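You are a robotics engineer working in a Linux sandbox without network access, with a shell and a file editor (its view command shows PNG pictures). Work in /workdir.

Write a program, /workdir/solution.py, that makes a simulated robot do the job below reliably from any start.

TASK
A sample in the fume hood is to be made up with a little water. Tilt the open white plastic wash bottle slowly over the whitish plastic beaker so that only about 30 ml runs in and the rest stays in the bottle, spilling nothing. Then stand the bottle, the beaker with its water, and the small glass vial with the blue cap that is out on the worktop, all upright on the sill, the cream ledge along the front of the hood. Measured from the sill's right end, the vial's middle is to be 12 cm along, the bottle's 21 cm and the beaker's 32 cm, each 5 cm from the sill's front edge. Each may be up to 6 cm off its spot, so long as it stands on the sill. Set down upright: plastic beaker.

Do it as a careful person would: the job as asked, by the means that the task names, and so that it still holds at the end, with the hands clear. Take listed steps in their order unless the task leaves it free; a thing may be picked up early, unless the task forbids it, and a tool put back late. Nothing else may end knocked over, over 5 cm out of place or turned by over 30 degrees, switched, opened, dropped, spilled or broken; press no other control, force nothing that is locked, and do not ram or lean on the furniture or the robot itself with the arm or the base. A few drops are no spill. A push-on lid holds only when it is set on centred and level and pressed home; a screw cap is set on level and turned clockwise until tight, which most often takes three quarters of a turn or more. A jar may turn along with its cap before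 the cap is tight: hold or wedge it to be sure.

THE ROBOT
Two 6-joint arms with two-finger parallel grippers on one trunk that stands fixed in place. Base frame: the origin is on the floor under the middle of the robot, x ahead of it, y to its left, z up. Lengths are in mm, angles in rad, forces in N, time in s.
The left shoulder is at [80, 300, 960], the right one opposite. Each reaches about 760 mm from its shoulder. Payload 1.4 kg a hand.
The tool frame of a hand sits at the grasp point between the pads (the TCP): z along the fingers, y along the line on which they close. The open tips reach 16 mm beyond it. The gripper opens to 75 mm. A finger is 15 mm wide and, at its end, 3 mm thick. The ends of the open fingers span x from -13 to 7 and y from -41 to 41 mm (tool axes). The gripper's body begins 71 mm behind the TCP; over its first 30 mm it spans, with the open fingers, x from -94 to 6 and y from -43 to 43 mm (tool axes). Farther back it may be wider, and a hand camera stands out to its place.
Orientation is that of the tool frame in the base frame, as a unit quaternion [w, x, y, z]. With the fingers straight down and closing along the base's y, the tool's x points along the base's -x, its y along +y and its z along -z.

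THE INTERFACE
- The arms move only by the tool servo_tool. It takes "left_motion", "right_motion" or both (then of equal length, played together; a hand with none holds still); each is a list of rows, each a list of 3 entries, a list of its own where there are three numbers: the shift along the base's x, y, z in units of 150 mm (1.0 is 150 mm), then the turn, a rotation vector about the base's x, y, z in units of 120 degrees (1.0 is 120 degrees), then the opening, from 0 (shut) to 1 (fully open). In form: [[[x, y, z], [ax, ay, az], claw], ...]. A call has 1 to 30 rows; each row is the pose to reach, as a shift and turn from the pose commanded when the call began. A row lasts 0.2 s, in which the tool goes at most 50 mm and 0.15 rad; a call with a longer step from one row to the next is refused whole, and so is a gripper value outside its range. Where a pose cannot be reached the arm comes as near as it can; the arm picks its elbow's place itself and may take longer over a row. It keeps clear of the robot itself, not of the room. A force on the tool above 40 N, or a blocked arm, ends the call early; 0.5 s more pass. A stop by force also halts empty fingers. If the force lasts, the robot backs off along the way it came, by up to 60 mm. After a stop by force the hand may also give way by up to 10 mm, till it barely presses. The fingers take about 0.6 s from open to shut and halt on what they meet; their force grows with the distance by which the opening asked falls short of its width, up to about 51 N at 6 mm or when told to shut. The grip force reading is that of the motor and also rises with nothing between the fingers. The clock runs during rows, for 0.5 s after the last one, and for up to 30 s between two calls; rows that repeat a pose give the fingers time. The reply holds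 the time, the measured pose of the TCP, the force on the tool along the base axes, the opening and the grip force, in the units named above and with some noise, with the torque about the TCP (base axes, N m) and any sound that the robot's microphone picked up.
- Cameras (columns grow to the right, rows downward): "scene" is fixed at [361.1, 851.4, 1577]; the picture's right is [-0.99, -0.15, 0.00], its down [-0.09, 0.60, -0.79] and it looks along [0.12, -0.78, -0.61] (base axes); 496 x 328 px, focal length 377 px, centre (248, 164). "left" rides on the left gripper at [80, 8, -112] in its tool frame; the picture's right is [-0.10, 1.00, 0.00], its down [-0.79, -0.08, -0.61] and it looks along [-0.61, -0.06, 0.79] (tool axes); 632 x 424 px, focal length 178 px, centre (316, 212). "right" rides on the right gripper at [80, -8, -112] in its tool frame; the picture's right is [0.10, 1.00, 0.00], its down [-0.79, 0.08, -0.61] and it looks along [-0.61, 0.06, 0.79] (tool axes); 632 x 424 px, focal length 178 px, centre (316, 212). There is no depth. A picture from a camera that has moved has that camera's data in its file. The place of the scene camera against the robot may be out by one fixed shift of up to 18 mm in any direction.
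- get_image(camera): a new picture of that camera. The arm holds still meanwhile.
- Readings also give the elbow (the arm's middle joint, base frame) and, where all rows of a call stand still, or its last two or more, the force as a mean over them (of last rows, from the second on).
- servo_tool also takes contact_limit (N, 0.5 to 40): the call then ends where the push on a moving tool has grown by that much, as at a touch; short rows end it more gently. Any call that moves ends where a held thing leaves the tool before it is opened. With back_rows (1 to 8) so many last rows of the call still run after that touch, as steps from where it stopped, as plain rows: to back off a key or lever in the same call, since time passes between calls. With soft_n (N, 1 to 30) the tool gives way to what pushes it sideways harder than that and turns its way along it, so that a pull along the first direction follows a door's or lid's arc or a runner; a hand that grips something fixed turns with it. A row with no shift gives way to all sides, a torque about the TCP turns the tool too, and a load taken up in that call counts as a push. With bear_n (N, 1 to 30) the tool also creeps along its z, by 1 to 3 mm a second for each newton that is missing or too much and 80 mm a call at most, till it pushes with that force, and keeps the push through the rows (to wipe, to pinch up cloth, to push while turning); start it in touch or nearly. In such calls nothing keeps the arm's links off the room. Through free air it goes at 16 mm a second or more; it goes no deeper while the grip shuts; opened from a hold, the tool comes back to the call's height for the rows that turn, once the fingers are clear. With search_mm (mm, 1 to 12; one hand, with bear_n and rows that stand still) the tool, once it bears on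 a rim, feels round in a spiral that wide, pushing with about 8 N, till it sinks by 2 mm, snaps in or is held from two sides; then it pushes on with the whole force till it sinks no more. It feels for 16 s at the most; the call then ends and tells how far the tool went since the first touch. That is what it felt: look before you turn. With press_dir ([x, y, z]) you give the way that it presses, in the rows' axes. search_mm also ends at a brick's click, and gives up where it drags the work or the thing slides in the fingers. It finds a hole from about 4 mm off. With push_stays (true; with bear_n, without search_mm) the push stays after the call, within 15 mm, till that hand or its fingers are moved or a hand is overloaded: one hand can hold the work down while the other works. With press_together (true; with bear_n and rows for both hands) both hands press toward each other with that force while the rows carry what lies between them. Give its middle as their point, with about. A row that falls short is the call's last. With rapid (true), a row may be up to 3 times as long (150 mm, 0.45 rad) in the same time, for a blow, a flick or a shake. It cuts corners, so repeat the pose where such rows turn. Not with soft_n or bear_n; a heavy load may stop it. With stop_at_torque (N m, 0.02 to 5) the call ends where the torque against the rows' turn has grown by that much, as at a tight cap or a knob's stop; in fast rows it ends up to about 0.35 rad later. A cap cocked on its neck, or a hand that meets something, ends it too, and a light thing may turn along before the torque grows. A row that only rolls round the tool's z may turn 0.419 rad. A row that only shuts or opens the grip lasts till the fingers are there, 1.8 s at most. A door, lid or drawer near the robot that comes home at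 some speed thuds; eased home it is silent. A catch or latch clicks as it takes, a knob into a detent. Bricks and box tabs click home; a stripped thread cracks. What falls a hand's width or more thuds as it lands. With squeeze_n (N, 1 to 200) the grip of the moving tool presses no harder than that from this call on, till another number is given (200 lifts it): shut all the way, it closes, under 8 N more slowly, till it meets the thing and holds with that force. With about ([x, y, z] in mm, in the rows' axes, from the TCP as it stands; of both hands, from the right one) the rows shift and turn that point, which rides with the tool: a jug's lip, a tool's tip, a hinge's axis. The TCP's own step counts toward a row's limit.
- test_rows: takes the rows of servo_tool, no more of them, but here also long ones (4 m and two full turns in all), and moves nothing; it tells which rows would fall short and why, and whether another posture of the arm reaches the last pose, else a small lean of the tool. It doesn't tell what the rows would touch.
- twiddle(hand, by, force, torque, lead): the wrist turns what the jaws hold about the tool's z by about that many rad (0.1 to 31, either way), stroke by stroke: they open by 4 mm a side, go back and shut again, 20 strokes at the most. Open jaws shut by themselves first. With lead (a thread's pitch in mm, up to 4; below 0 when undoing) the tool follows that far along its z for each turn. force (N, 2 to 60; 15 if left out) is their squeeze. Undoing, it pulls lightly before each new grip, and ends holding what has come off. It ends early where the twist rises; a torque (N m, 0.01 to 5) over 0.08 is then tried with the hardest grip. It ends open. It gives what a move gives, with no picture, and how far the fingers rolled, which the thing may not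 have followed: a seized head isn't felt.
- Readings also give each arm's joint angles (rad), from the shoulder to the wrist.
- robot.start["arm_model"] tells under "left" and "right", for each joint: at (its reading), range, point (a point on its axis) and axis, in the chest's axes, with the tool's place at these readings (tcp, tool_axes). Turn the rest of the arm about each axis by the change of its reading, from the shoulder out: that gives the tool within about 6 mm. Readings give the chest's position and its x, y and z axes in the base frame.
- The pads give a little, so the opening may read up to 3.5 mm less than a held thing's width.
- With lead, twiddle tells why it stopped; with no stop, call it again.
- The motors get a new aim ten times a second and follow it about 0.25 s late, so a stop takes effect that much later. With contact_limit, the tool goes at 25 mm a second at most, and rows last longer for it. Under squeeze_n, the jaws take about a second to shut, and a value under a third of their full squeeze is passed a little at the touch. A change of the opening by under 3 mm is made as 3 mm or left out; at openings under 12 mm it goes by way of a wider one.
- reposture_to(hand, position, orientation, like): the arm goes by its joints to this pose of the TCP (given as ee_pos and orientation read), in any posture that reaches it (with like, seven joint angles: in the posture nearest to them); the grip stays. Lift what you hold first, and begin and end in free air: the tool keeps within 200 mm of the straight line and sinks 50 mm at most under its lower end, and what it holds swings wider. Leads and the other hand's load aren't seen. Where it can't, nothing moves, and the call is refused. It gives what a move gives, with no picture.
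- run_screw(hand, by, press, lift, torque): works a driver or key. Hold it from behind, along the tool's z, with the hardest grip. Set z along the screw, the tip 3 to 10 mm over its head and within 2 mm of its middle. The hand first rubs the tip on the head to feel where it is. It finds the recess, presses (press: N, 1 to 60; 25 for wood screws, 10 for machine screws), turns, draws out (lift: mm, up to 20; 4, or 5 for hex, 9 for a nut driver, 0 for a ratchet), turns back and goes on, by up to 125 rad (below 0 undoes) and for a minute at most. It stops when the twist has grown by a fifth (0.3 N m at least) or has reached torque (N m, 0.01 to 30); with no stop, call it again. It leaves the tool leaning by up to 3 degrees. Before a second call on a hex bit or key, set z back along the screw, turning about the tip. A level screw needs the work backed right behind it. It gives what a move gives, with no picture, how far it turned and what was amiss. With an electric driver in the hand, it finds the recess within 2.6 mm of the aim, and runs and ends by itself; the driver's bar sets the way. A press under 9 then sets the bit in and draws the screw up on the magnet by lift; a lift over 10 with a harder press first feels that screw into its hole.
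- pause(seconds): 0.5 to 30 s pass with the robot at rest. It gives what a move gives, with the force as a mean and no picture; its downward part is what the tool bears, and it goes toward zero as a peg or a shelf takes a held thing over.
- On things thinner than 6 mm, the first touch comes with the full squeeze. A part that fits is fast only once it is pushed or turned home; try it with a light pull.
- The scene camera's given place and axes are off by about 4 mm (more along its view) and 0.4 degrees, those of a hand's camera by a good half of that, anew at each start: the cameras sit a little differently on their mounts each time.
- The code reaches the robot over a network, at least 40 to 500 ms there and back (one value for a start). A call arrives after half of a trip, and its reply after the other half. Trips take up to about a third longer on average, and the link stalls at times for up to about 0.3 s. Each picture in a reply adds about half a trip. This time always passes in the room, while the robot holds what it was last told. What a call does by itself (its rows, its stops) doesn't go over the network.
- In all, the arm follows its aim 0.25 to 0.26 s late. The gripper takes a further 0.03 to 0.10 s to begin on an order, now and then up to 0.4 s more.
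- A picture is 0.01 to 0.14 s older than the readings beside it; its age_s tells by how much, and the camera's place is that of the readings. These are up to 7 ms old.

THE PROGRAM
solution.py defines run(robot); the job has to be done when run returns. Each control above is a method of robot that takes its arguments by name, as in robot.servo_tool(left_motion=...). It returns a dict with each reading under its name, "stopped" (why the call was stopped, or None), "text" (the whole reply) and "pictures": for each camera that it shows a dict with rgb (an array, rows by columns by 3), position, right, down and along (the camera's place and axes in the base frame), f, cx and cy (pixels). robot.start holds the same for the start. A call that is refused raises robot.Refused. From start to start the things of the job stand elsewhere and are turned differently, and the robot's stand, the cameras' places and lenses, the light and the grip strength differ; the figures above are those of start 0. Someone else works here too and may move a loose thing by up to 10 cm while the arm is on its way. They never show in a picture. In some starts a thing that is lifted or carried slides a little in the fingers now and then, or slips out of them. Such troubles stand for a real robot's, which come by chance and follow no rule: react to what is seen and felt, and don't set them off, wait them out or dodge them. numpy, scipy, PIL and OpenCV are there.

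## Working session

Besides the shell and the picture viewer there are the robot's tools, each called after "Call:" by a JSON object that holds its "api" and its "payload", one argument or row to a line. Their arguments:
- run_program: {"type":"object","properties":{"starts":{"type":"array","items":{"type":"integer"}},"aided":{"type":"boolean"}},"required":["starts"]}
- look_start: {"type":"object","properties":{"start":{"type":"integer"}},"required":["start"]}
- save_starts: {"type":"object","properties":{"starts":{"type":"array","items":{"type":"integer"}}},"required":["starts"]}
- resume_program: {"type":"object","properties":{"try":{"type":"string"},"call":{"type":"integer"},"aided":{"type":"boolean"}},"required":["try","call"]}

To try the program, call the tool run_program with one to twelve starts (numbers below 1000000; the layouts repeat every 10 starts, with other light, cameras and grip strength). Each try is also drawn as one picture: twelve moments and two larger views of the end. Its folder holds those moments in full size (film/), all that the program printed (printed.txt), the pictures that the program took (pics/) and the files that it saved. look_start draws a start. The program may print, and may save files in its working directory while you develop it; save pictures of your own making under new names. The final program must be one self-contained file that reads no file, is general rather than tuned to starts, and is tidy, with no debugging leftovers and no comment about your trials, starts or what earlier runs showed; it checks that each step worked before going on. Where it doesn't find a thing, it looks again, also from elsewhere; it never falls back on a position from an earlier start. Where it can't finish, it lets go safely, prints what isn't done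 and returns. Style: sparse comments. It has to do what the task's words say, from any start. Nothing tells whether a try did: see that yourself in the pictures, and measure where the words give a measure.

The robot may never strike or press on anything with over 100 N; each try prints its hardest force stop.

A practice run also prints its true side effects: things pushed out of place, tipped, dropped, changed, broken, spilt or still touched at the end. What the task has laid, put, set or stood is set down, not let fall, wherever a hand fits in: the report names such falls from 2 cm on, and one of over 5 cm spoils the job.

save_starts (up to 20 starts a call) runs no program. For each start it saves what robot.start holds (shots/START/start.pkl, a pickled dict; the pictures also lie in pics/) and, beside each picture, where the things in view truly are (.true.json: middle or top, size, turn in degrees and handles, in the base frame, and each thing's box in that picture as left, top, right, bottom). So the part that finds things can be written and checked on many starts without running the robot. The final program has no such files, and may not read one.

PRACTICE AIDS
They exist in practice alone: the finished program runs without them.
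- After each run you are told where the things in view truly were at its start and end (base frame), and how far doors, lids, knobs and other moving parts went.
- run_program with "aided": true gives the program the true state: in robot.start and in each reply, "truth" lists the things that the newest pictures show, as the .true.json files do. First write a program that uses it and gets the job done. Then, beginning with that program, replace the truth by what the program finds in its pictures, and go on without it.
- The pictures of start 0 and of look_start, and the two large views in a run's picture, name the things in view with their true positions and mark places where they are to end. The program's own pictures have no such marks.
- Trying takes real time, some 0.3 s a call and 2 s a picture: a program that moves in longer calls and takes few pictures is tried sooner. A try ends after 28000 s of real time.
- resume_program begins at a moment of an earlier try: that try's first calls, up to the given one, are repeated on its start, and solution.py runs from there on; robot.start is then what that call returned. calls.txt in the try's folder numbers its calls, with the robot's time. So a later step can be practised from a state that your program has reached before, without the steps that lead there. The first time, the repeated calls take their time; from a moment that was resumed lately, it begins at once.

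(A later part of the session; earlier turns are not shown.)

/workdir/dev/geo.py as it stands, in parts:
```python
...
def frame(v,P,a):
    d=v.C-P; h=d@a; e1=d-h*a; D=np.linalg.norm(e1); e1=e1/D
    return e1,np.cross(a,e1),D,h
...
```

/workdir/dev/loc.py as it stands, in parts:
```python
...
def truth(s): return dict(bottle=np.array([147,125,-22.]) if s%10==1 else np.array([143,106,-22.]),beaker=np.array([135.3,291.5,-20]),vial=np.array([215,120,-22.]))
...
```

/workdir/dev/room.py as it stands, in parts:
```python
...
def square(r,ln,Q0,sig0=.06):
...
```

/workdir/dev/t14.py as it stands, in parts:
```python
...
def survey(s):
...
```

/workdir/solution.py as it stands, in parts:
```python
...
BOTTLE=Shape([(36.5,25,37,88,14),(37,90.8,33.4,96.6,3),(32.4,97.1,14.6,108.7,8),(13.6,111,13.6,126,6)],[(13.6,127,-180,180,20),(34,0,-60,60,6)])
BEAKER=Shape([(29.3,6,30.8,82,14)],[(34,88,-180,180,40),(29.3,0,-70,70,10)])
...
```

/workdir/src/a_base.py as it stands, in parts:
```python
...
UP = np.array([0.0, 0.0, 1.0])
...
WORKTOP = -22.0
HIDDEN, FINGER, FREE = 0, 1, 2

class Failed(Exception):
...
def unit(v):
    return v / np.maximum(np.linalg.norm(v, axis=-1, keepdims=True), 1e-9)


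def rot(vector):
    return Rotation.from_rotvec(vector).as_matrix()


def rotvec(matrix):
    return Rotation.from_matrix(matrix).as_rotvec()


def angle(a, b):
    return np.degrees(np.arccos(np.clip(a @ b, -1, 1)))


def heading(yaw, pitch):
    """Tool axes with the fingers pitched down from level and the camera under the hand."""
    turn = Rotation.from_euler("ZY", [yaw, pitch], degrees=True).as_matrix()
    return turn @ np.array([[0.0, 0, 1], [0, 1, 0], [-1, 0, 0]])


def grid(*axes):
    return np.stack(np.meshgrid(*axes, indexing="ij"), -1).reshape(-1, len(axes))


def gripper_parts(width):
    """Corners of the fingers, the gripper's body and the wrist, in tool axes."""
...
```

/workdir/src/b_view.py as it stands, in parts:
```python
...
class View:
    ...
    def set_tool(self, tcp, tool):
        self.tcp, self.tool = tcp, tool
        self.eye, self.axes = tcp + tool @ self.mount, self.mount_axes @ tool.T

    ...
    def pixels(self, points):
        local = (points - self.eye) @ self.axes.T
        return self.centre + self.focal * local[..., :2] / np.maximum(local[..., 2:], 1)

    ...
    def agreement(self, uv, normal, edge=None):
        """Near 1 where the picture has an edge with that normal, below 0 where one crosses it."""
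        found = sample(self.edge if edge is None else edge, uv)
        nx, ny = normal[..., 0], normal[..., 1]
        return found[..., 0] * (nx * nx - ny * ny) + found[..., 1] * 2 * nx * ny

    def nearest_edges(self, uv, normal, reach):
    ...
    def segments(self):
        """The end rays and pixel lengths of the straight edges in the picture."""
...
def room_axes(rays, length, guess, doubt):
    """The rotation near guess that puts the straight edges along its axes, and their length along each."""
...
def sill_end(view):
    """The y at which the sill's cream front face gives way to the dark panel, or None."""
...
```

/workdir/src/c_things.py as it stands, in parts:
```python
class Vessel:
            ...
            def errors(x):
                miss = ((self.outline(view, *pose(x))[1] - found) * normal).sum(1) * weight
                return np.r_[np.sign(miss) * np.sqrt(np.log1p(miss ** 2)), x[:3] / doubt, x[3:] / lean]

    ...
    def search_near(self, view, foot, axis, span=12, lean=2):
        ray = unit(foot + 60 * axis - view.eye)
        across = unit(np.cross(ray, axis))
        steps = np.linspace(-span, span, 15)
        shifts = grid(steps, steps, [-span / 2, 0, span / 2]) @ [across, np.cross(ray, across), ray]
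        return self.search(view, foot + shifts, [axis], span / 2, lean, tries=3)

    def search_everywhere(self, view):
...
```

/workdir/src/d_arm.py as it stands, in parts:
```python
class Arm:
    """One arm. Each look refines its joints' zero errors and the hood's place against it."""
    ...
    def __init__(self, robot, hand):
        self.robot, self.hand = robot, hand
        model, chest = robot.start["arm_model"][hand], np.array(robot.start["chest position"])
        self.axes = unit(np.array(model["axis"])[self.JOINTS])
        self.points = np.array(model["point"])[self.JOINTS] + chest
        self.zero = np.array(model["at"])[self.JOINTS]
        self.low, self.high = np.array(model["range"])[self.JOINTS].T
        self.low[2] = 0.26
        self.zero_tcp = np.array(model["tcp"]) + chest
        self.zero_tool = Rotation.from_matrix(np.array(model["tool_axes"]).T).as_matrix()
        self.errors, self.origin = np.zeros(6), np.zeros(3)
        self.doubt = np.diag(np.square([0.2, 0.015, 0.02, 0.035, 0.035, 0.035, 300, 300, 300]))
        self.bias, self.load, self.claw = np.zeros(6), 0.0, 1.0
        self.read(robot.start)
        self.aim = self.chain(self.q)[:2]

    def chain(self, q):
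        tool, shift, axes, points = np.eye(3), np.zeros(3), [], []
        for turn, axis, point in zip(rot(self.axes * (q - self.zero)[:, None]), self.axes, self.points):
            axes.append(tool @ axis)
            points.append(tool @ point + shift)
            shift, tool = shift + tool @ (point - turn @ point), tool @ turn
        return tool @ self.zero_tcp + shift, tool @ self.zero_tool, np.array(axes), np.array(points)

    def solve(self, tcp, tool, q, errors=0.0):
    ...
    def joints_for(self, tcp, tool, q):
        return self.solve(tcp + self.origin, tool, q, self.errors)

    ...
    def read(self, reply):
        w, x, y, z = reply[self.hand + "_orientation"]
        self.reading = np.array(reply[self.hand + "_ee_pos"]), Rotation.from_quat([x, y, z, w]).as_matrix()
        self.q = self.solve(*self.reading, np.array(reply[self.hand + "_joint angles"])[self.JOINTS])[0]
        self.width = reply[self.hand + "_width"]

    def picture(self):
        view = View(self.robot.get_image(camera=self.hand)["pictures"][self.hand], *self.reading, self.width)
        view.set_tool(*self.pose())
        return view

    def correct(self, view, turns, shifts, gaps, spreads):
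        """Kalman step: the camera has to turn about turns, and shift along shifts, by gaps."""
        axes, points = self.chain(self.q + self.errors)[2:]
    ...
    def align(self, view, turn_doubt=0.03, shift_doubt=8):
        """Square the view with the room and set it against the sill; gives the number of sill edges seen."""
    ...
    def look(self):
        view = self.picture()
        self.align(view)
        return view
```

```bash
cd /workdir; cat >> src/d_arm.py <<'EOF'
    def sag(self, q, load):
        tcp, _, axes, points = self.chain(q)
        return load * self.GIVE * np.cross(axes, tcp - points)[:, 2]

    def send(self, aims, **options):
        for first in range(0, len(aims), 30):
            tcp, tool = self.aim
            part = aims[first:first + 30]
            rows = [[((p - tcp) / 150).tolist(), (rotvec(r @ tool.T) / np.radians(120)).tolist(), self.claw]
                    for p, r in part]
            reply = self.robot.servo_tool(**{self.hand + "_motion": rows}, **options)
            self.read(reply)
            self.aim = part[-1]
            if reply["stopped"]:
                self.aim = self.chain(self.q + self.bias + self.sag(self.q, self.load))[:2]
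                raise Failed(f"the {self.hand} arm stopped: {reply['stopped']}")

    def follow(self, poses, load=None, learn=True):
        """Go through the poses, one a row, aiming off for the joints' friction and for the load."""
        loads = np.linspace(self.load, self.load if load is None else load, len(poses) + 1)
        q = mark = self.q
        lead = self.solve(*self.aim, q)[0] - q - self.sag(q, self.load)
        way, aims = np.zeros(6), []
        for (tcp, tool), load in zip(poses + poses[-1:] * 2, np.r_[loads[1:], loads[-1], loads[-1]]):
            q, miss = self.joints_for(tcp, tool, q)
            if miss > 3:
                raise Failed(f"a pose is out of the {self.hand} arm's reach")
            moved = np.abs(q - mark) > 0.002
            way, mark = np.where(moved, np.sign(q - mark), way), np.where(moved, q, mark)
            lead = lead + np.abs(way) * np.clip(self.bias + way * self.FRICTION - lead, -0.01, 0.01)
            aims.append(self.chain(np.clip(q + lead + self.sag(q, load), self.low - 0.05, self.high))[:2])
        self.load = loads[-1]
        self.send(aims)
        if learn:
            self.bias = self.bias + np.abs(way) * np.clip(0.6 * (q - self.q), -0.008, 0.008)

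    def move(self, tcp, tool, speed=25, turn=0.08, **options):
        """A smooth straight move; speed is in mm a row, turn in rad a row."""
        at, facing = self.pose()
        shift, twist = tcp - at, rotvec(tool @ facing.T)
        count = int(np.ceil(1.4 * max(1.5, np.linalg.norm(shift) / speed, np.linalg.norm(twist) / turn)))
        self.follow([(at + k * shift, rot(k * twist) @ facing) for k in ease(np.arange(1, count + 1) / count)],
                    **options)

    def grip(self, opening, **options):
        self.claw = opening / 75
        self.send([self.aim] * 3, **options)

    def wait(self, seconds):
        self.read(self.robot.pause(seconds=seconds))


EOF
python3 - <<'EOF'
s=open('/workdir/src/d_arm.py').read().replace("        return view\n\n\n    def sag","        return view\n\n    def sag"); open('/workdir/src/d_arm.py','w').write(s)
s=open('/workdir/src/a_base.py').read().replace("def heading(",'''def ease(t):
    t = np.clip(t, 0, 1)
    return t * t * (3 - 2 * t)


def swing(a, b):
    """The shortest rotation that takes direction a to direction b."""
    return rot(unit(np.cross(a, b)) * np.radians(angle(a, b)))


def heading('''); open('/workdir/src/a_base.py','w').write(s)
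EOF
cat > src/e_plan.py <<'EOF'
def clearance(arm, tcp, tool, width, others):
    """How near the hand comes to the sill, the worktop, the right wall and other vessels."""
    points = []
    for part in gripper_parts(width):
        i, j = np.triu_indices(len(part))
        points += [part[i] + t * (part[j] - part[i]) for t in (0.0, 0.25, 0.5, 0.75)]
    points.append(grid([70, 90], [-10, 10], [-122, -102]) + [0, -8 if arm.hand == "right" else 8, 0])
    points = tcp + np.vstack(points) @ tool.T
    x, y, z = points.T
    gaps = [np.hypot(np.maximum(np.abs(x - 41) - 50, 0), np.maximum(z, 0)), z - WORKTOP,
            np.hypot(np.maximum(-10 - x, 0), np.maximum(y - 8, 0))]
    for vessel, (foot, axis) in others.items():
        height = (points - foot) @ axis
        radial = np.linalg.norm(points - foot - height[:, None] * axis, axis=1)
        gaps.append(np.hypot(np.maximum(radial - vessel.radius, 0), np.maximum(height - vessel.height, 0)))
    return np.min(gaps)


def reachable(arm, poses):
    q = arm.q
    for tcp, tool in poses:
        q, miss = arm.joints_for(tcp, tool, arm.joints_for(tcp, tool, q)[0])
        if miss > 0.5 or np.min([q - arm.low, arm.high - q]) < 0.05:
            return False
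    return True


def best_pose(arm, options, width, others):
    """Of (cost, tcp, tool) options, the reachable pose whose way in and out is clearest for its cost."""
    rated = []
    for cost, tcp, tool in options:
        gap = min(clearance(arm, tcp - back * tool[:, 2], tool, width, others) for back in (0, 30, 60, 100))
        if gap > 3:
            rated.append((cost - min(gap, 15), tcp, tool))
    for _, tcp, tool in sorted(rated, key=lambda option: option[0]):
        if reachable(arm, [(tcp - 100 * tool[:, 2], tool), (tcp, tool), (tcp + 50 * UP, tool)]):
            return tcp, tool
    raise Failed(f"the {arm.hand} hand has no clear way in")


def retained(tilt):
    """The ml that stay in the bottle at this tilt in degrees."""
    z = np.arange(BOTTOM + 0.25, BOTTLE.height, 0.5)
    radius = np.interp(z, [91, 96, 109], [BORE, 32.7, NECK])
    t = np.radians(tilt)
    line = np.clip((NECK - (BOTTLE.height - z) / np.tan(t)) / radius, -1, 1)
    return 0.5 * np.sum(radius ** 2 * (np.arccos(line) - line * np.sqrt(1 - line ** 2))) / 1e3


def tilt_for(volume):
    tilts = np.arange(125.0, 30, -0.5)
    return np.interp(volume, [retained(tilt) for tilt in tilts], tilts)


def water_line(view, foot, axis, levels):
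    """Pixels and normals of the near and far arc of the water's edge for each level."""
    front = unit(np.cross(np.cross(axis, view.eye - foot), axis))

    def arc(around):
        out = BORE * (np.cos(around)[:, None] * front + np.sin(around)[:, None] * np.cross(axis, front))
        return view.pixels(foot + out + (levels[:, None] - out[:, 2] / axis[2])[..., None] * axis)

    around = np.radians(np.r_[np.linspace(-60, 60, 25), np.linspace(115, 245, 35)])
    return arc(around), unit(arc(around + 0.01) - arc(around))[..., ::-1] * [1, -1]


def water_level(sights):
    """The water's height in the bottle from several (view, foot, axis), or None."""
    levels = np.arange(BOTTOM + 3, 75, 0.2)
    scores = np.mean([view.agreement(*water_line(view, foot, axis, levels)).mean(1) for view, foot, axis in sights], 0)
    if scores.max() < 0.35:
        return None
    found = []
    for view, foot, axis in sights:
        level = levels[scores.argmax()]
        for reach in (1.5, 1):
            (uv, higher), (normal, _) = water_line(view, foot, axis, level + np.arange(2.0))
            edges, weight = view.nearest_edges(uv, normal, reach)
            rises = ((edges - uv) * normal).sum(1) / ((higher - uv) * normal).sum(1)
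            level += np.median(rises[weight >= np.median(weight)])
        found.append(level)
    return np.median(found)


class Pour:
    """Hand poses that tilt the held bottle's lip over a rim, toward a bearing.

    The hand also rises by twist degrees round the bottle, which takes the lower finger
    out of the stream and away from the rim.
    """

    def __init__(self, grasp, rim, bearing, twist, start):
        foot, self.axis = grasp
        self.lip = foot + BOTTLE.height * self.axis
        self.way = np.array([np.cos(np.radians(bearing)), np.sin(np.radians(bearing)), 0])
        self.aim, self.twist, self.start = rim - 6 * self.way + 50 * UP, twist, start

    def pose(self, tilt):
        part = min(tilt / self.start, 1)
        t, twist = np.radians([tilt, self.twist * ease(part)])
        side = unit(np.cross(self.axis, np.cross([0, 1, 0], self.axis)))
        under = np.cos(twist) * side + np.sin(twist) * np.cross(side, self.axis)
        axis, down = np.cos(t) * UP + np.sin(t) * self.way, np.cos(t) * self.way - np.sin(t) * UP
        tool = np.array([axis, down, np.cross(axis, down)]).T @ [self.axis, under, np.cross(self.axis, under)]
        lip = self.aim - 110 * (1 - part) * self.way
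        lip[2] = 6 * np.logaddexp(lip[2] / 6, (88 + BOTTLE.height * np.cos(t) + BOTTLE.radius * np.sin(t)) / 6)
        return lip - tool @ self.lip, tool

    def path(self, first, last, step):
        count = int(np.ceil(1.4 * abs(last - first) / step)) + 1
        return [self.pose(first + k * (last - first)) for k in ease(np.arange(1, count + 1) / count)]


def plan_pour(arm, grasp, beaker, start, end):
    rim = beaker[0] + BEAKER.height * beaker[1]
    for twist in (40, 35, 30, 27, 24, 21, 18, 14, 10):
        for bearing in (120, 115, 125, 110, 130, 105, 135, 140):
            pour = Pour(grasp, rim, bearing, twist, start)
            while min(clearance(arm, *pour.pose(t), arm.width, {BEAKER: beaker}) for t in (start, end)) < 15:
                pour.aim = pour.aim + 3 * UP
            if reachable(arm, [pour.pose(t) for t in np.linspace(0, end + 3, 9)]):
                return pour
    raise Failed("the beaker stands where the bottle can't be tilted over it")


EOF
python3 - <<'EOF'
s=open('/workdir/src/a_base.py').read().replace("HIDDEN, FINGER","BORE, NECK, BOTTOM = 35.8, 12.0, 2.0\nDOSE = 30.0\nHIDDEN, FINGER"); open('/workdir/src/a_base.py','w').write(s)
EOF
cat > src/f_job.py <<'EOF'
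class Job:
    LOOKOUTS = {"right": [(-5, 130, 172, 12, 52), (20, 200, 175, 5, 45), (10, 110, 165, 30, 42)],
                "left": [(-60, 490, 150, -32, 50), (-25, 420, 162, -25, 52), (0, 370, 170, -40, 45)]}
    YAWS = {"right": 14, "left": -28}

    def __init__(self, robot):
        self.left, self.right = Arm(robot, "left"), Arm(robot, "right")
        self.standing, self.held = {}, {}
        self.poured = 0.0

    def find_hood(self):
        left, right = self.left, self.right
        left.move(np.array([min(left.pose()[0][0], 270), 310, 1030]), heading(-10, 55), speed=30)
        right.move(np.array([min(right.pose()[0][0], 250), right.pose()[0][1], 1030]), heading(0, 50), speed=30)
        for y, yaw in ((-200, 15), (-300, 5), (-90, 0)):
            right.errors, right.origin, right.doubt = np.zeros(6), np.zeros(3), Arm.UNKNOWN
            right.move(np.array([260, y, 1070]), heading(yaw, 50), speed=30)
            right.origin = np.array([470.0, y, 900])
            view = right.picture()
            rays, length = view.segments()
            guesses = [room_axes(rays, length, rot(np.radians(turn) * UP), 0.08) for turn in range(-24, 25, 8)]
            right.errors[0] = -rotvec(max(guesses, key=lambda guess: guess[1].sum())[0]) @ right.axes[0]
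            view.set_tool(*right.pose())
            end = sill_end(view) if right.align(view, 0.08, 100) >= 3 else None
            if end is not None:
                right.correct(view, np.zeros((1, 3)), np.array([[0.0, 1, 0]]), [-end], [4])
                break
        else:
            raise Failed("the sill wasn't found")
        turn = rot(right.errors[0] * right.axes[0])
        apart = left.points[0] - right.points[0]
        left.errors[0] = right.errors[0] * (left.axes[0] @ right.axes[0])
        left.origin = right.origin + apart - turn @ apart
        left.doubt = np.diag(np.square([0.025, 0.015, 0.02, 0.035, 0.035, 0.035, 20, 8, 8]))
        left.align(left.picture(), 0.08, 25)

    def park(self, arm, which=0):
        *place, yaw, pitch = self.LOOKOUTS[arm.hand][which]
        tcp, tool = arm.pose()
        if tcp[0] > 0 and tcp[2] < 130:
            arm.move(np.array([tcp[0] - 20, tcp[1], 140]), tool, speed=18)
        arm.move(np.array(place, float), heading(yaw, pitch), speed=22)

    def find(self, arm, vessel):
        for which in range(3):
            self.park(arm, which)
            foot, axis, score = vessel.search_everywhere(arm.look())
            if score > FOUND:
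                self.standing[vessel] = foot, axis
                return foot, axis
        raise Failed(f"the {vessel.name} wasn't found")

    def others(self, vessel):
        return {other: place for other, place in self.standing.items() if other is not vessel}

    def in_hand(self, arm, view):
        """Refit the held vessel; gives its foot and axis in the hood frame."""
        vessel, (foot, axis) = self.held[arm]
        guess = view.tcp + view.tool @ foot, view.tool @ axis
        foot, axis, score = vessel.fit(view, *guess, 2, 1.5, (2, 1.5))
        if score < 0.62:
            foot, axis, score = max((foot, axis, score), vessel.search_near(view, *guess, 16, 6), key=lambda f: f[2])
        if score < 0.4:
            raise Failed(f"the {vessel.name} isn't seen in the hand")
        self.held[arm] = vessel, ((foot - view.tcp) @ view.tool, axis @ view.tool)
        return foot, axis

    def pick(self, arm, vessel):
        arm.grip(vessel.opening)
        foot, axis = self.find(arm, vessel)
        yaw = self.YAWS[arm.hand]
        options = [(0.15 * abs(turn) + 0.6 * abs(tip), foot + (vessel.hold + rise) * axis,
                    swing(UP, axis) @ heading(yaw + turn, vessel.pitch + tip))
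                   for turn, tip, rise in grid(np.arange(-24, 33, 4), [-6, -3, 0, 4, 8], [0])]
        tool = best_pose(arm, options, vessel.opening, self.others(vessel))[1]
        upright = swing(axis, UP) @ tool
        for back, speed in ((100, 20), (65, 10), (45, 6), (45, 3), (45, 3), (2, 4)):
            tool = swing(UP, axis) @ upright
            tcp = foot + vessel.hold * axis - back * tool[:, 2]
            gap = (tcp - arm.pose()[0]) @ tool
            if speed == 3 and abs(gap[1]) < 1.5:
                continue
            arm.move(tcp, tool, speed, learn=back > 2)
            foot, axis, score = vessel.search_near(arm.look(), foot, axis, 14 if back > 60 else 8, vessel.lean)
            if score < FOUND - 0.05:
                raise Failed(f"the {vessel.name} isn't where it was")
        arm.grip(0, squeeze_n=vessel.squeeze)
        tcp, tool = arm.pose()
        if abs(arm.width - 2 * vessel.radius + 4) > 9:
            raise Failed(f"the fingers missed the {vessel.name}")
        self.held[arm] = vessel, ((foot - tcp) @ tool, axis @ tool)
        del self.standing[vessel]
        arm.move(tcp + 3 * UP, tool, 1, load=vessel.weight, learn=False)
        arm.move(tcp + (25 - foot[2]) * UP, tool, 8)
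        if self.in_hand(arm, arm.look())[0][2] < 5:
            raise Failed(f"the {vessel.name} didn't come up")

    def volume(self):
        arm, sights = self.right, []
        foot, axis = self.held[arm][1]
        tool = heading(20, 25)
        tool = swing(tool @ axis, UP) @ tool
        for place in ((105, 170, 80), (105, 155, 95), (105, 140, 110)):
            arm.move(place - tool @ foot, tool, 10, 0.05)
            arm.wait(1.5)
            view = arm.look()
            sights.append((view, *self.in_hand(arm, view)))
        level = water_level(sights)
        if level is None:
            raise Failed("the water in the bottle can't be seen")
        return np.pi * BORE ** 2 * (level - BOTTOM) / 1e3

    def pour(self):
        arm = self.right
        self.park(self.left)
        full = volume = self.volume()
        lag = 0.8
        for _ in range(5):
            if self.poured > DOSE - 3:
                return
            beaker = BEAKER.search_everywhere(self.left.look())
            view = arm.look()
            *beaker, score = BEAKER.search_near(view, *beaker[:2], 20, 5)
            self.standing[BEAKER] = beaker
            goal = full - DOSE + (4 if volume == full else 0)
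            start, end = tilt_for(volume) - 9, tilt_for(goal) + lag
            pour = plan_pour(arm, self.held[arm][1], beaker, start, end)
            arm.move(*pour.pose(0), 12, 0.05)
            arm.follow(pour.path(0, start, 2.5))
            self.in_hand(arm, arm.look())
            arm.follow(pour.path(start, end - 2, 0.3))
            arm.look()
            arm.follow(pour.path(end - 2, end, 0.2))
            reached = angle(arm.pose()[1] @ pour.axis, UP)
            self.left.look()
            arm.wait(4)
            self.left.look()
            arm.look()
            arm.follow(pour.path(end, start, 1))
            arm.follow(pour.path(start, 0, 2.5))
            volume = self.volume()
            self.poured = full - volume
            lag = reached - tilt_for(volume)
            print(f"pour full {full:.1f} now {volume:.1f} end {end:.1f} reached {reached:.1f} lag {lag:.1f}")

    def place(self, arm, spot):
        vessel, (foot, axis) = self.held[arm]
        yaw = self.YAWS[arm.hand]
        level = swing(heading(0, vessel.pitch) @ axis, UP) @ heading(0, vessel.pitch)
        tools = [(0.15 * abs(turn), rot(np.radians(yaw + turn) * UP) @ level) for turn in range(-28, 33, 4)]
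        tool = best_pose(arm, [(cost, spot - tool @ foot, tool) for cost, tool in tools],
                         vessel.opening, self.others(vessel))[1]
        for height, speed in ((25, 12), (8, 4)):
            arm.move(spot + height * UP - tool @ foot, tool, speed, 0.05)
            self.in_hand(arm, arm.look())
            foot, axis = self.held[arm][1]
            tool = swing(tool @ axis, UP) @ tool
        tcp = spot - UP - tool @ foot
        arm.move(tcp, tool, 1.5, learn=False)
        arm.follow([(tcp, tool)] * 5, load=0, learn=False)
        self.in_hand(arm, arm.look())
        arm.grip(vessel.opening)
        del self.held[arm]
        tcp, tool = arm.pose()
        arm.move(tcp - 40 * tool[:, 2], tool, 4, learn=False)
        arm.move(tcp - 100 * tool[:, 2], tool, 12)
        foot, axis, score = vessel.search_near(arm.look(), spot, UP, 14, 4)
        self.standing[vessel] = foot, axis
        print("placed", vessel.name, foot, axis, score)
        self.park(arm)


FOUND = 0.5


def run(robot):
    job = Job(robot)
    job.find_hood()
    job.pick(job.right, BOTTLE)
    job.pour()
    job.place(job.right, BOTTLE.spot)
    job.pick(job.left, BEAKER)
    job.place(job.left, BEAKER.spot)
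    job.pick(job.right, VIAL)
    job.place(job.right, VIAL.spot)
EOF
python3 - <<'EOF'
s=open('/workdir/src/d_arm.py').read()
s=s.replace("        self.doubt = np.diag(np.square([0.2, 0.015, 0.02, 0.035, 0.035, 0.035, 300, 300, 300]))\n","").replace("        self.errors, self.origin = np.zeros(6), np.zeros(3)\n","        self.errors, self.origin, self.doubt = np.zeros(6), np.zeros(3), self.UNKNOWN\n").replace("/ 1e6\n","/ 1e6\n    UNKNOWN = np.diag(np.square([0.2, 0.015, 0.02, 0.035, 0.035, 0.035, 300, 300, 300]))\n")
open('/workdir/src/d_arm.py','w').write(s)
EOF
cat > dev/hook.py <<'EOF'


# ---- dev logging (not part of the final program)
import pickle, sys, traceback, time
np.set_printoptions(precision=1, suppress=True, linewidth=200)
LOG, OUT, STATE = [], open("trace.txt", "w"), {"truth": {}, "clock": 0, "calls": 0}
def say(*a):
    print("[%d %.0fs]" % (STATE["calls"], STATE["clock"]), *a, file=OUT); OUT.flush()
def caller(n=2):
    return ">".join(f.name for f in traceback.extract_stack()[:-n] if f.name in dir(Job))
class Spy:
    def __init__(self, robot): self.r, self.start, self.Refused = robot, robot.start, robot.Refused
    def __getattr__(self, name):
        def call(**kw):
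            r = getattr(self.r, name)(**kw); STATE["calls"] += 1; STATE["clock"] = r.get("clock", STATE["clock"]); STATE["last"] = r
            if name == "get_image": STATE["truth"] = {t["name"]: t for t in r.get("truth", [])}
            for l in r["text"].split("\n"):
                if name != "get_image" and not l.startswith(("left_", "right_", "chest", "clock", "left joints", "right joints")) and l.replace("click", "").strip(", ") not in ("heard:", ""): say("  >>", l)
            return r
        return call
def wrap(cls, name, after):
    f = getattr(cls, name)
    def g(self, *a, **k):
        r = f(self, *a, **k); after(self, r, *a, **k); return r
    setattr(cls, name, g)
NAMES = {"wash bottle": "wash bottle", "beaker": "plastic beaker", "vial": "sample vial"}
def on_picture(arm, v):
    v.index = len(LOG)
    LOG.append(dict(tag=caller(), cam=arm.hand, pic=STATE["last"]["pictures"][arm.hand], p=arm.reading[0], R=arm.reading[1], q=arm.q, w=arm.width, t=STATE["clock"], truth=STATE["truth"], pose=arm.pose(), fits=[], call=STATE["calls"]))
def on_align(arm, n, v, *a):
    e = LOG[v.index]; p0, R0 = e["pose"]; e["pose"] = arm.pose(); e["errors"], e["origin"], e["doubt"] = arm.errors, arm.origin, arm.doubt
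    say("look", v.index, arm.hand, e["tag"], "n", n, "tcp", v.tcp, "jump", v.tcp - p0, np.degrees(rotvec(v.tool @ R0.T)))
def report(vessel, v, foot, axis, score, how):
    t = LOG[v.index]["truth"].get(NAMES[vessel.name]); LOG[v.index]["fits"].append((vessel.name, foot, axis, score))
    at = axis @ v.tool
    say("   ", how, vessel.name, foot, "tilt %.1f" % angle(axis, UP), "score %.2f" % score, "tool", (foot + vessel.hold * axis - v.tcp) @ v.tool, "pitch %.1f roll %.1f" % (np.degrees(np.arctan2(-at[2], -at[0])), np.degrees(at[1])),
        *(["| mid", (foot + {"wash bottle": 63.5, "beaker": 46, "vial": 40}[vessel.name] * axis).round(), "true", np.array(t["centre"]) - STATE["o"], t["tilt"]] if t else []))
wrap(Arm, "picture", on_picture); wrap(Arm, "align", on_align)
wrap(Vessel, "search_near", lambda s, r, v, *a, **k: report(s, v, *r, "near"))
wrap(Vessel, "search_everywhere", lambda s, r, v, *a, **k: report(s, v, *r, "all"))
wrap(Job, "in_hand", lambda s, r, arm, v: report(s.held[arm][0], v, *r, s.held[arm][0].score(v, *r), "hand"))
def on_follow(arm, r, poses, **k):
    p, R = arm.pose(); say("move", arm.hand, caller(), len(poses), "to", poses[-1][0], "miss", p - poses[-1][0], np.degrees(rotvec(R @ poses[-1][1].T)), "bias", (arm.bias * 1e3).round().astype(int), "w", arm.width)
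wrap(Arm, "follow", on_follow)
wrap(Arm, "grip", lambda arm, r, *a, **k: say("grip", arm.hand, arm.width, STATE["last"][arm.hand + "_finger_force"]))
_level, _plan, _run = water_level, plan_pour, run
def water_level(sights):
    r = _level(sights); say("level", r, [_level([s]) for s in sights]); return r
def plan_pour(*a):
    t = time.time(); r = _plan(*a); say("plan", np.degrees(np.arctan2(r.way[1], r.way[0])), r.twist, r.aim, a[3:], "%.1fs" % (time.time() - t)); return r
def run(robot):
    T = {t["name"]: t for t in robot.start.get("truth", [])}
    STATE["o"] = np.array(T["hood sill"]["top"]) - [59, 410, 0] if T else 0
    try: _run(Spy(robot))
    except Exception: say(traceback.format_exc()); print(traceback.format_exc()[-600:])
    finally: pickle.dump(LOG, open("log.pkl", "wb"))
EOF
cat > dev/build.sh <<'EOF'
cd /workdir; cat src/*.py $@ > solution.py; python3 -c "import ast;ast.parse(open('solution.py').read())"; wc -l solution.py
EOF
sh dev/build.sh dev/hook.py; cat > dev/t19.py <<'EOF'
from t14 import *
import time
print([(t,round(retained(t),1)) for t in (60,80,86,92,95,98,99,101,104,110)],tilt_for(60))
at=np.array([-np.cos(np.radians(25)),0,-np.sin(np.radians(25))])
for s in (10,2,4):
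    V,A=survey(s); a=A['right']; b=(truth(s)['beaker'],unit(np.array([-.035,.125,1]))); a.width=71.5
    t0=time.time(); r=plan_pour(a,(-72*at,at),b,86,103); print(s,np.degrees(np.arctan2(r.way[1], r.way[0])), r.twist, r.aim,time.time()-t0)
    print([ (r.pose(t)[0].round(),round(clearance(a,*r.pose(t),71.5,{BEAKER:b}))) for t in (0,30,60,75,86,100)])
EOF
cd dev; python3 t19.py
```

```text
815 solution.py
[(60, np.float64(356.9)), (80, np.float64(207.1)), (86, np.float64(150.1)), (92, np.float64(96.3)), (95, np.float64(71.7)), (98, np.float64(49.4)), (99, np.float64(42.7)), (101, np.float64(30.9)), (104, np.float64(19.0)), (110, np.float64(7.0))] 96.52564721817625
10 110.0 18 [134.2 297.3 139.2] 0.9759562015533447
[(array([172., 194., 160.]), 85), (array([168., 204., 169.]), 77), (array([162., 221., 156.]), 54), (array([157., 234., 143.]), 31), (array([153., 246., 137.]), 19), (array([153., 246., 149.]), 16)]
2 125.00000000000001 40 [135.5 298.  127.2] 0.04462289810180664
[(array([199., 208., 160.]), 78), (array([192., 217., 169.]), 76), (array([182., 232., 156.]), 54), (array([174., 243., 142.]), 36), (array([167., 253., 132.]), 19), (array([167., 254., 137.]), 16)]
4 119.99999999999999 35 [135.1 297.7 130.2] 0.14688682556152344
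[(array([190., 202., 160.]), 83), (array([185., 212., 169.]), 76), (array([176., 228., 156.]), 54), (array([169., 240., 142.]), 34), (array([163., 250., 133.]), 18), (array([162., 251., 140.]), 17)]
```

```bash
cd /workdir; ls; wc -l src/*.py; cat src/a_base.py src/b_view.py
```

```text
dev
pics
runs
shots
solution.py
src
start0
v
   67 src/a_base.py
  132 src/b_view.py
  106 src/c_things.py
  144 src/d_arm.py
  125 src/e_plan.py
  185 src/f_job.py
  759 total
"""Pours 30 ml from the wash bottle into the beaker, then stands both and the vial on the sill.

Places are in the hood frame, in mm: its origin is the right end of the sill's front edge,
x points into the hood, y along the sill to the left, z up.
"""
import cv2
import numpy as np
from scipy.optimize import least_squares
from scipy.spatial.transform import Rotation

UP = np.array([0.0, 0.0, 1.0])
SILL_EDGES = np.array([[91.2, 0.0], [9.2, 0.0], [-8.1, -34.8], [-8.4, -61.4]])
SILL_BACK = SILL_EDGES[0, 0]
WORKTOP = -22.0
BORE, NECK, BOTTOM = 35.8, 12.0, 2.0
DOSE = 30.0
HIDDEN, FINGER, FREE = 0, 1, 2


class Failed(Exception):
    pass


def unit(v):
    return v / np.maximum(np.linalg.norm(v, axis=-1, keepdims=True), 1e-9)


def rot(vector):
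    return Rotation.from_rotvec(vector).as_matrix()


def rotvec(matrix):
    return Rotation.from_matrix(matrix).as_rotvec()


def angle(a, b):
    return np.degrees(np.arccos(np.clip(a @ b, -1, 1)))


def ease(t):
    t = np.clip(t, 0, 1)
    return t * t * (3 - 2 * t)


def swing(a, b):
    """The shortest rotation that takes direction a to direction b."""
    return rot(unit(np.cross(a, b)) * np.radians(angle(a, b)))


def heading(yaw, pitch):
    """Tool axes with the fingers pitched down from level and the camera under the hand."""
    turn = Rotation.from_euler("ZY", [yaw, pitch], degrees=True).as_matrix()
    return turn @ np.array([[0.0, 0, 1], [0, 1, 0], [-1, 0, 0]])


def grid(*axes):
    return np.stack(np.meshgrid(*axes, indexing="ij"), -1).reshape(-1, len(axes))


def gripper_parts(width):
    """Corners of the fingers, the gripper's body and the wrist, in tool axes."""
    finger = np.vstack([grid([-8, 6], [0, 3], [16]), grid([-90, 6], [0, 24], [-62, -71])])
    finger = finger + [0, width / 2, 0]
    body = grid([-94, 6], [-43, 43], [-71, -101])
    return [finger, finger * [1, -1, 1], body, grid([-76, -12], [-32, 32], [-101, -190])]


def sample(image, uv):
    flat = uv.reshape(-1, 2).astype(np.float32)
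    count = len(flat)
    flat = np.vstack([flat, np.zeros((1024 - count % 1024, 2), np.float32)])
    found = cv2.remap(image, flat.reshape(-1, 1024, 2), None, cv2.INTER_LINEAR)
    return found.reshape((-1,) + image.shape[2:])[:count].reshape(uv.shape[:-1] + image.shape[2:])


class View:
    """A hand camera's picture, with the gripper masked out."""

    def __init__(self, picture, tcp, tool, width):
        self.rgb = np.ascontiguousarray(picture["rgb"], np.uint8)
        self.focal, self.width = picture["f"], width
        self.centre = np.array([picture["cx"], picture["cy"]]) - 0.5
        self.mount = (picture["position"] - tcp) @ tool
        self.mount_axes = np.array([picture[k] for k in ("right", "down", "along")]) @ tool
        self.set_tool(tcp, tool)
        self.smooth = cv2.GaussianBlur(self.rgb.astype(np.float32), (0, 0), 0.7)
        gx, gy = (cv2.Scharr(self.smooth, -1, i, 1 - i) / 32 for i in (1, 0))
        xx, yy, xy = (gx * gx).mean(2), (gy * gy).mean(2), (gx * gy).mean(2)
        self.tensor = np.dstack([xx, yy, xy])
        self.edge = np.dstack([xx - yy, 2 * xy]) / (xx + yy + 6)[..., None]
        self.mask = np.pad(np.full(np.subtract(xx.shape, 6), FREE, np.uint8), 3)
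        for part, kind in zip(gripper_parts(width), (FINGER, FINGER, HIDDEN, HIDDEN)):
            self.hide(tcp + part @ tool.T, kind)

    def set_tool(self, tcp, tool):
        self.tcp, self.tool = tcp, tool
        self.eye, self.axes = tcp + tool @ self.mount, self.mount_axes @ tool.T

    def hide(self, points, kind=HIDDEN):
        hull = cv2.convexHull(self.pixels(points).round().astype(np.int32))
        cv2.fillConvexPoly(self.mask, hull, kind)
        cv2.polylines(self.mask, [hull], True, kind, 3)

    def pixels(self, points):
        local = (points - self.eye) @ self.axes.T
        return self.centre + self.focal * local[..., :2] / np.maximum(local[..., 2:], 1)

    def rays(self, uv):
        flat = (uv - self.centre) / self.focal
        return unit(np.concatenate([flat, np.ones_like(flat[..., :1])], -1) @ self.axes)

    def sees(self, points):
        ray = points - self.eye
        over_sill = self.eye[2] + ray[..., 2] * (SILL_BACK - self.eye[0]) / np.maximum(ray[..., 0], 1)
        clear = (points[..., 0] < SILL_BACK) | (over_sill > 1) | (points[..., 2] > 0)
        between = np.abs((points - self.tcp) @ self.tool[:, 1]) < self.width / 2 + 1
        return clear & (sample(self.mask, self.pixels(points)) >= np.where(between, FINGER, FREE))

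    def agreement(self, uv, normal, edge=None):
        """Near 1 where the picture has an edge with that normal, below 0 where one crosses it."""
        found = sample(self.edge if edge is None else edge, uv)
        nx, ny = normal[..., 0], normal[..., 1]
        return found[..., 0] * (nx * nx - ny * ny) + found[..., 1] * 2 * nx * ny

    def nearest_edges(self, uv, normal, reach):
        steps = np.arange(-reach, reach + 0.01, 0.25)
        xx, yy, xy = sample(self.tensor, uv[:, None] + steps[:, None] * normal[:, None]).transpose(2, 0, 1)
        nx, ny = normal[:, :1], normal[:, 1:]
        across = xx * nx * nx + yy * ny * ny + 2 * xy * nx * ny
        strength = np.sqrt(np.maximum(5 * across - 4 * (xx + yy), 0))
        peak = np.zeros_like(strength)
        peak[:, 1:-1] = (strength[:, 1:-1] >= strength[:, :-2]) & (strength[:, 1:-1] > strength[:, 2:])
        weight = peak * strength / (strength + 4)
        best = (weight * np.exp(-(steps / reach) ** 2)).argmax(1)[:, None]
        top = np.take_along_axis(strength, best, 1)
        mass = (np.abs(steps - steps[best]) <= 1) * (np.maximum(strength - 0.6 * top, 0) + 1e-9)
        offset = (mass * steps).sum(1) / mass.sum(1)
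        return uv + offset[:, None] * normal, np.take_along_axis(weight, best, 1)[:, 0]

    def segments(self):
        """The end rays and pixel lengths of the straight edges in the picture."""
        found = cv2.createLineSegmentDetector().detect(cv2.cvtColor(self.rgb, cv2.COLOR_RGB2GRAY))[0]
        ends = np.zeros((0, 2, 2)) if found is None else found.reshape(-1, 2, 2)
        length = np.linalg.norm(ends[:, 0] - ends[:, 1], axis=1)
        keep = (length > 18) & (sample(self.mask, ends.mean(1)) == FREE)
        return self.rays(ends[keep]), length[keep]


def room_axes(rays, length, guess, doubt):
    """The rotation near guess that puts the straight edges along its axes, and their length along each."""
    normal, middle = unit(np.cross(rays[:, 0], rays[:, 1])), unit(rays.sum(1))
    axes, rows = guess, np.arange(len(length))
    for spread in np.repeat(np.geomspace(doubt, 0.004, 5), 4):
        lever = np.sqrt(1.02 - (middle @ axes) ** 2)
        errors = normal @ axes / lever
        which = np.abs(errors).argmin(1)
        error, variance = errors[rows, which], spread ** 2 + (0.25 / length) ** 2
        fit = 1 / (1 + error ** 2 / variance)
        weight = length / 60 / variance * fit ** 2
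        slope = np.cross(axes.T[which], normal) / lever[rows, which, None]
        stiffness = slope.T @ (weight[:, None] * slope) + np.eye(3) * 4 / doubt ** 2
        pull = slope.T @ (weight * error) + rotvec(axes @ guess.T) * 4 / doubt ** 2
        axes = rot(-np.linalg.solve(stiffness, pull)) @ axes
    return axes, np.bincount(which, length * fit, 3)


def eye_over_sill(rays, length, guess, doubt):
    """The camera's x and z at which the edges along y fall on the sill's, and the dips of those that do."""
    normal, middle = unit(np.cross(rays[:, 0], rays[:, 1])), unit(rays.sum(1))
    along = np.abs(normal[:, 1]) < 0.005 + 0.5 / length
    dip, length = np.arctan2(-middle[along, 2], middle[along, 0]), length[along]
    dips = np.arange(0, 2.8, 0.0005)
    eye = guess
    for reach, count, spread in ((2.5 * doubt, 201, 0.005), (doubt / 10 + 1, 41, 0.003)):
        votes = np.sqrt(np.minimum(np.exp(-0.5 * ((dips[:, None] - dip) / spread) ** 2) @ length, 300))
        eyes = eye + grid(*[np.linspace(-reach, reach, count)] * 2)
        seen = np.arctan2(eyes[:, 1:] - SILL_EDGES[:, 1], SILL_EDGES[:, 0] - eyes[:, :1])
        support = np.interp(seen, dips, votes)
        best = (support.sum(1) - 1.5 * (((eyes - guess) / doubt) ** 2).sum(1)).argmax()
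        eye = eyes[best]
    return eye, seen[best, support[best] > 4]


def sill_end(view):
    """The y at which the sill's cream front face gives way to the dark panel, or None."""
    y = view.eye[1] + np.arange(-350, 450, 2.0)
    face, under = (np.c_[x + 0 * y, y, z + 0 * y] for x, z in ((-4, -27), (-8, -48)))
    seen = view.sees(face) & view.sees(under)
    light, dark = (sample(view.smooth, view.pixels(p[seen])).mean(1) + 8 for p in (face, under))
    contrast = np.log(light / dark)
    if len(contrast) < 100:
        return None
    on_sill = np.clip(contrast / np.percentile(contrast, 75), 0, 1) - 0.5
    end = np.cumsum(on_sill).argmin()
    if end < 10 or on_sill[end:].sum() < 20:
        return None
    return y[seen][end] + 1
```

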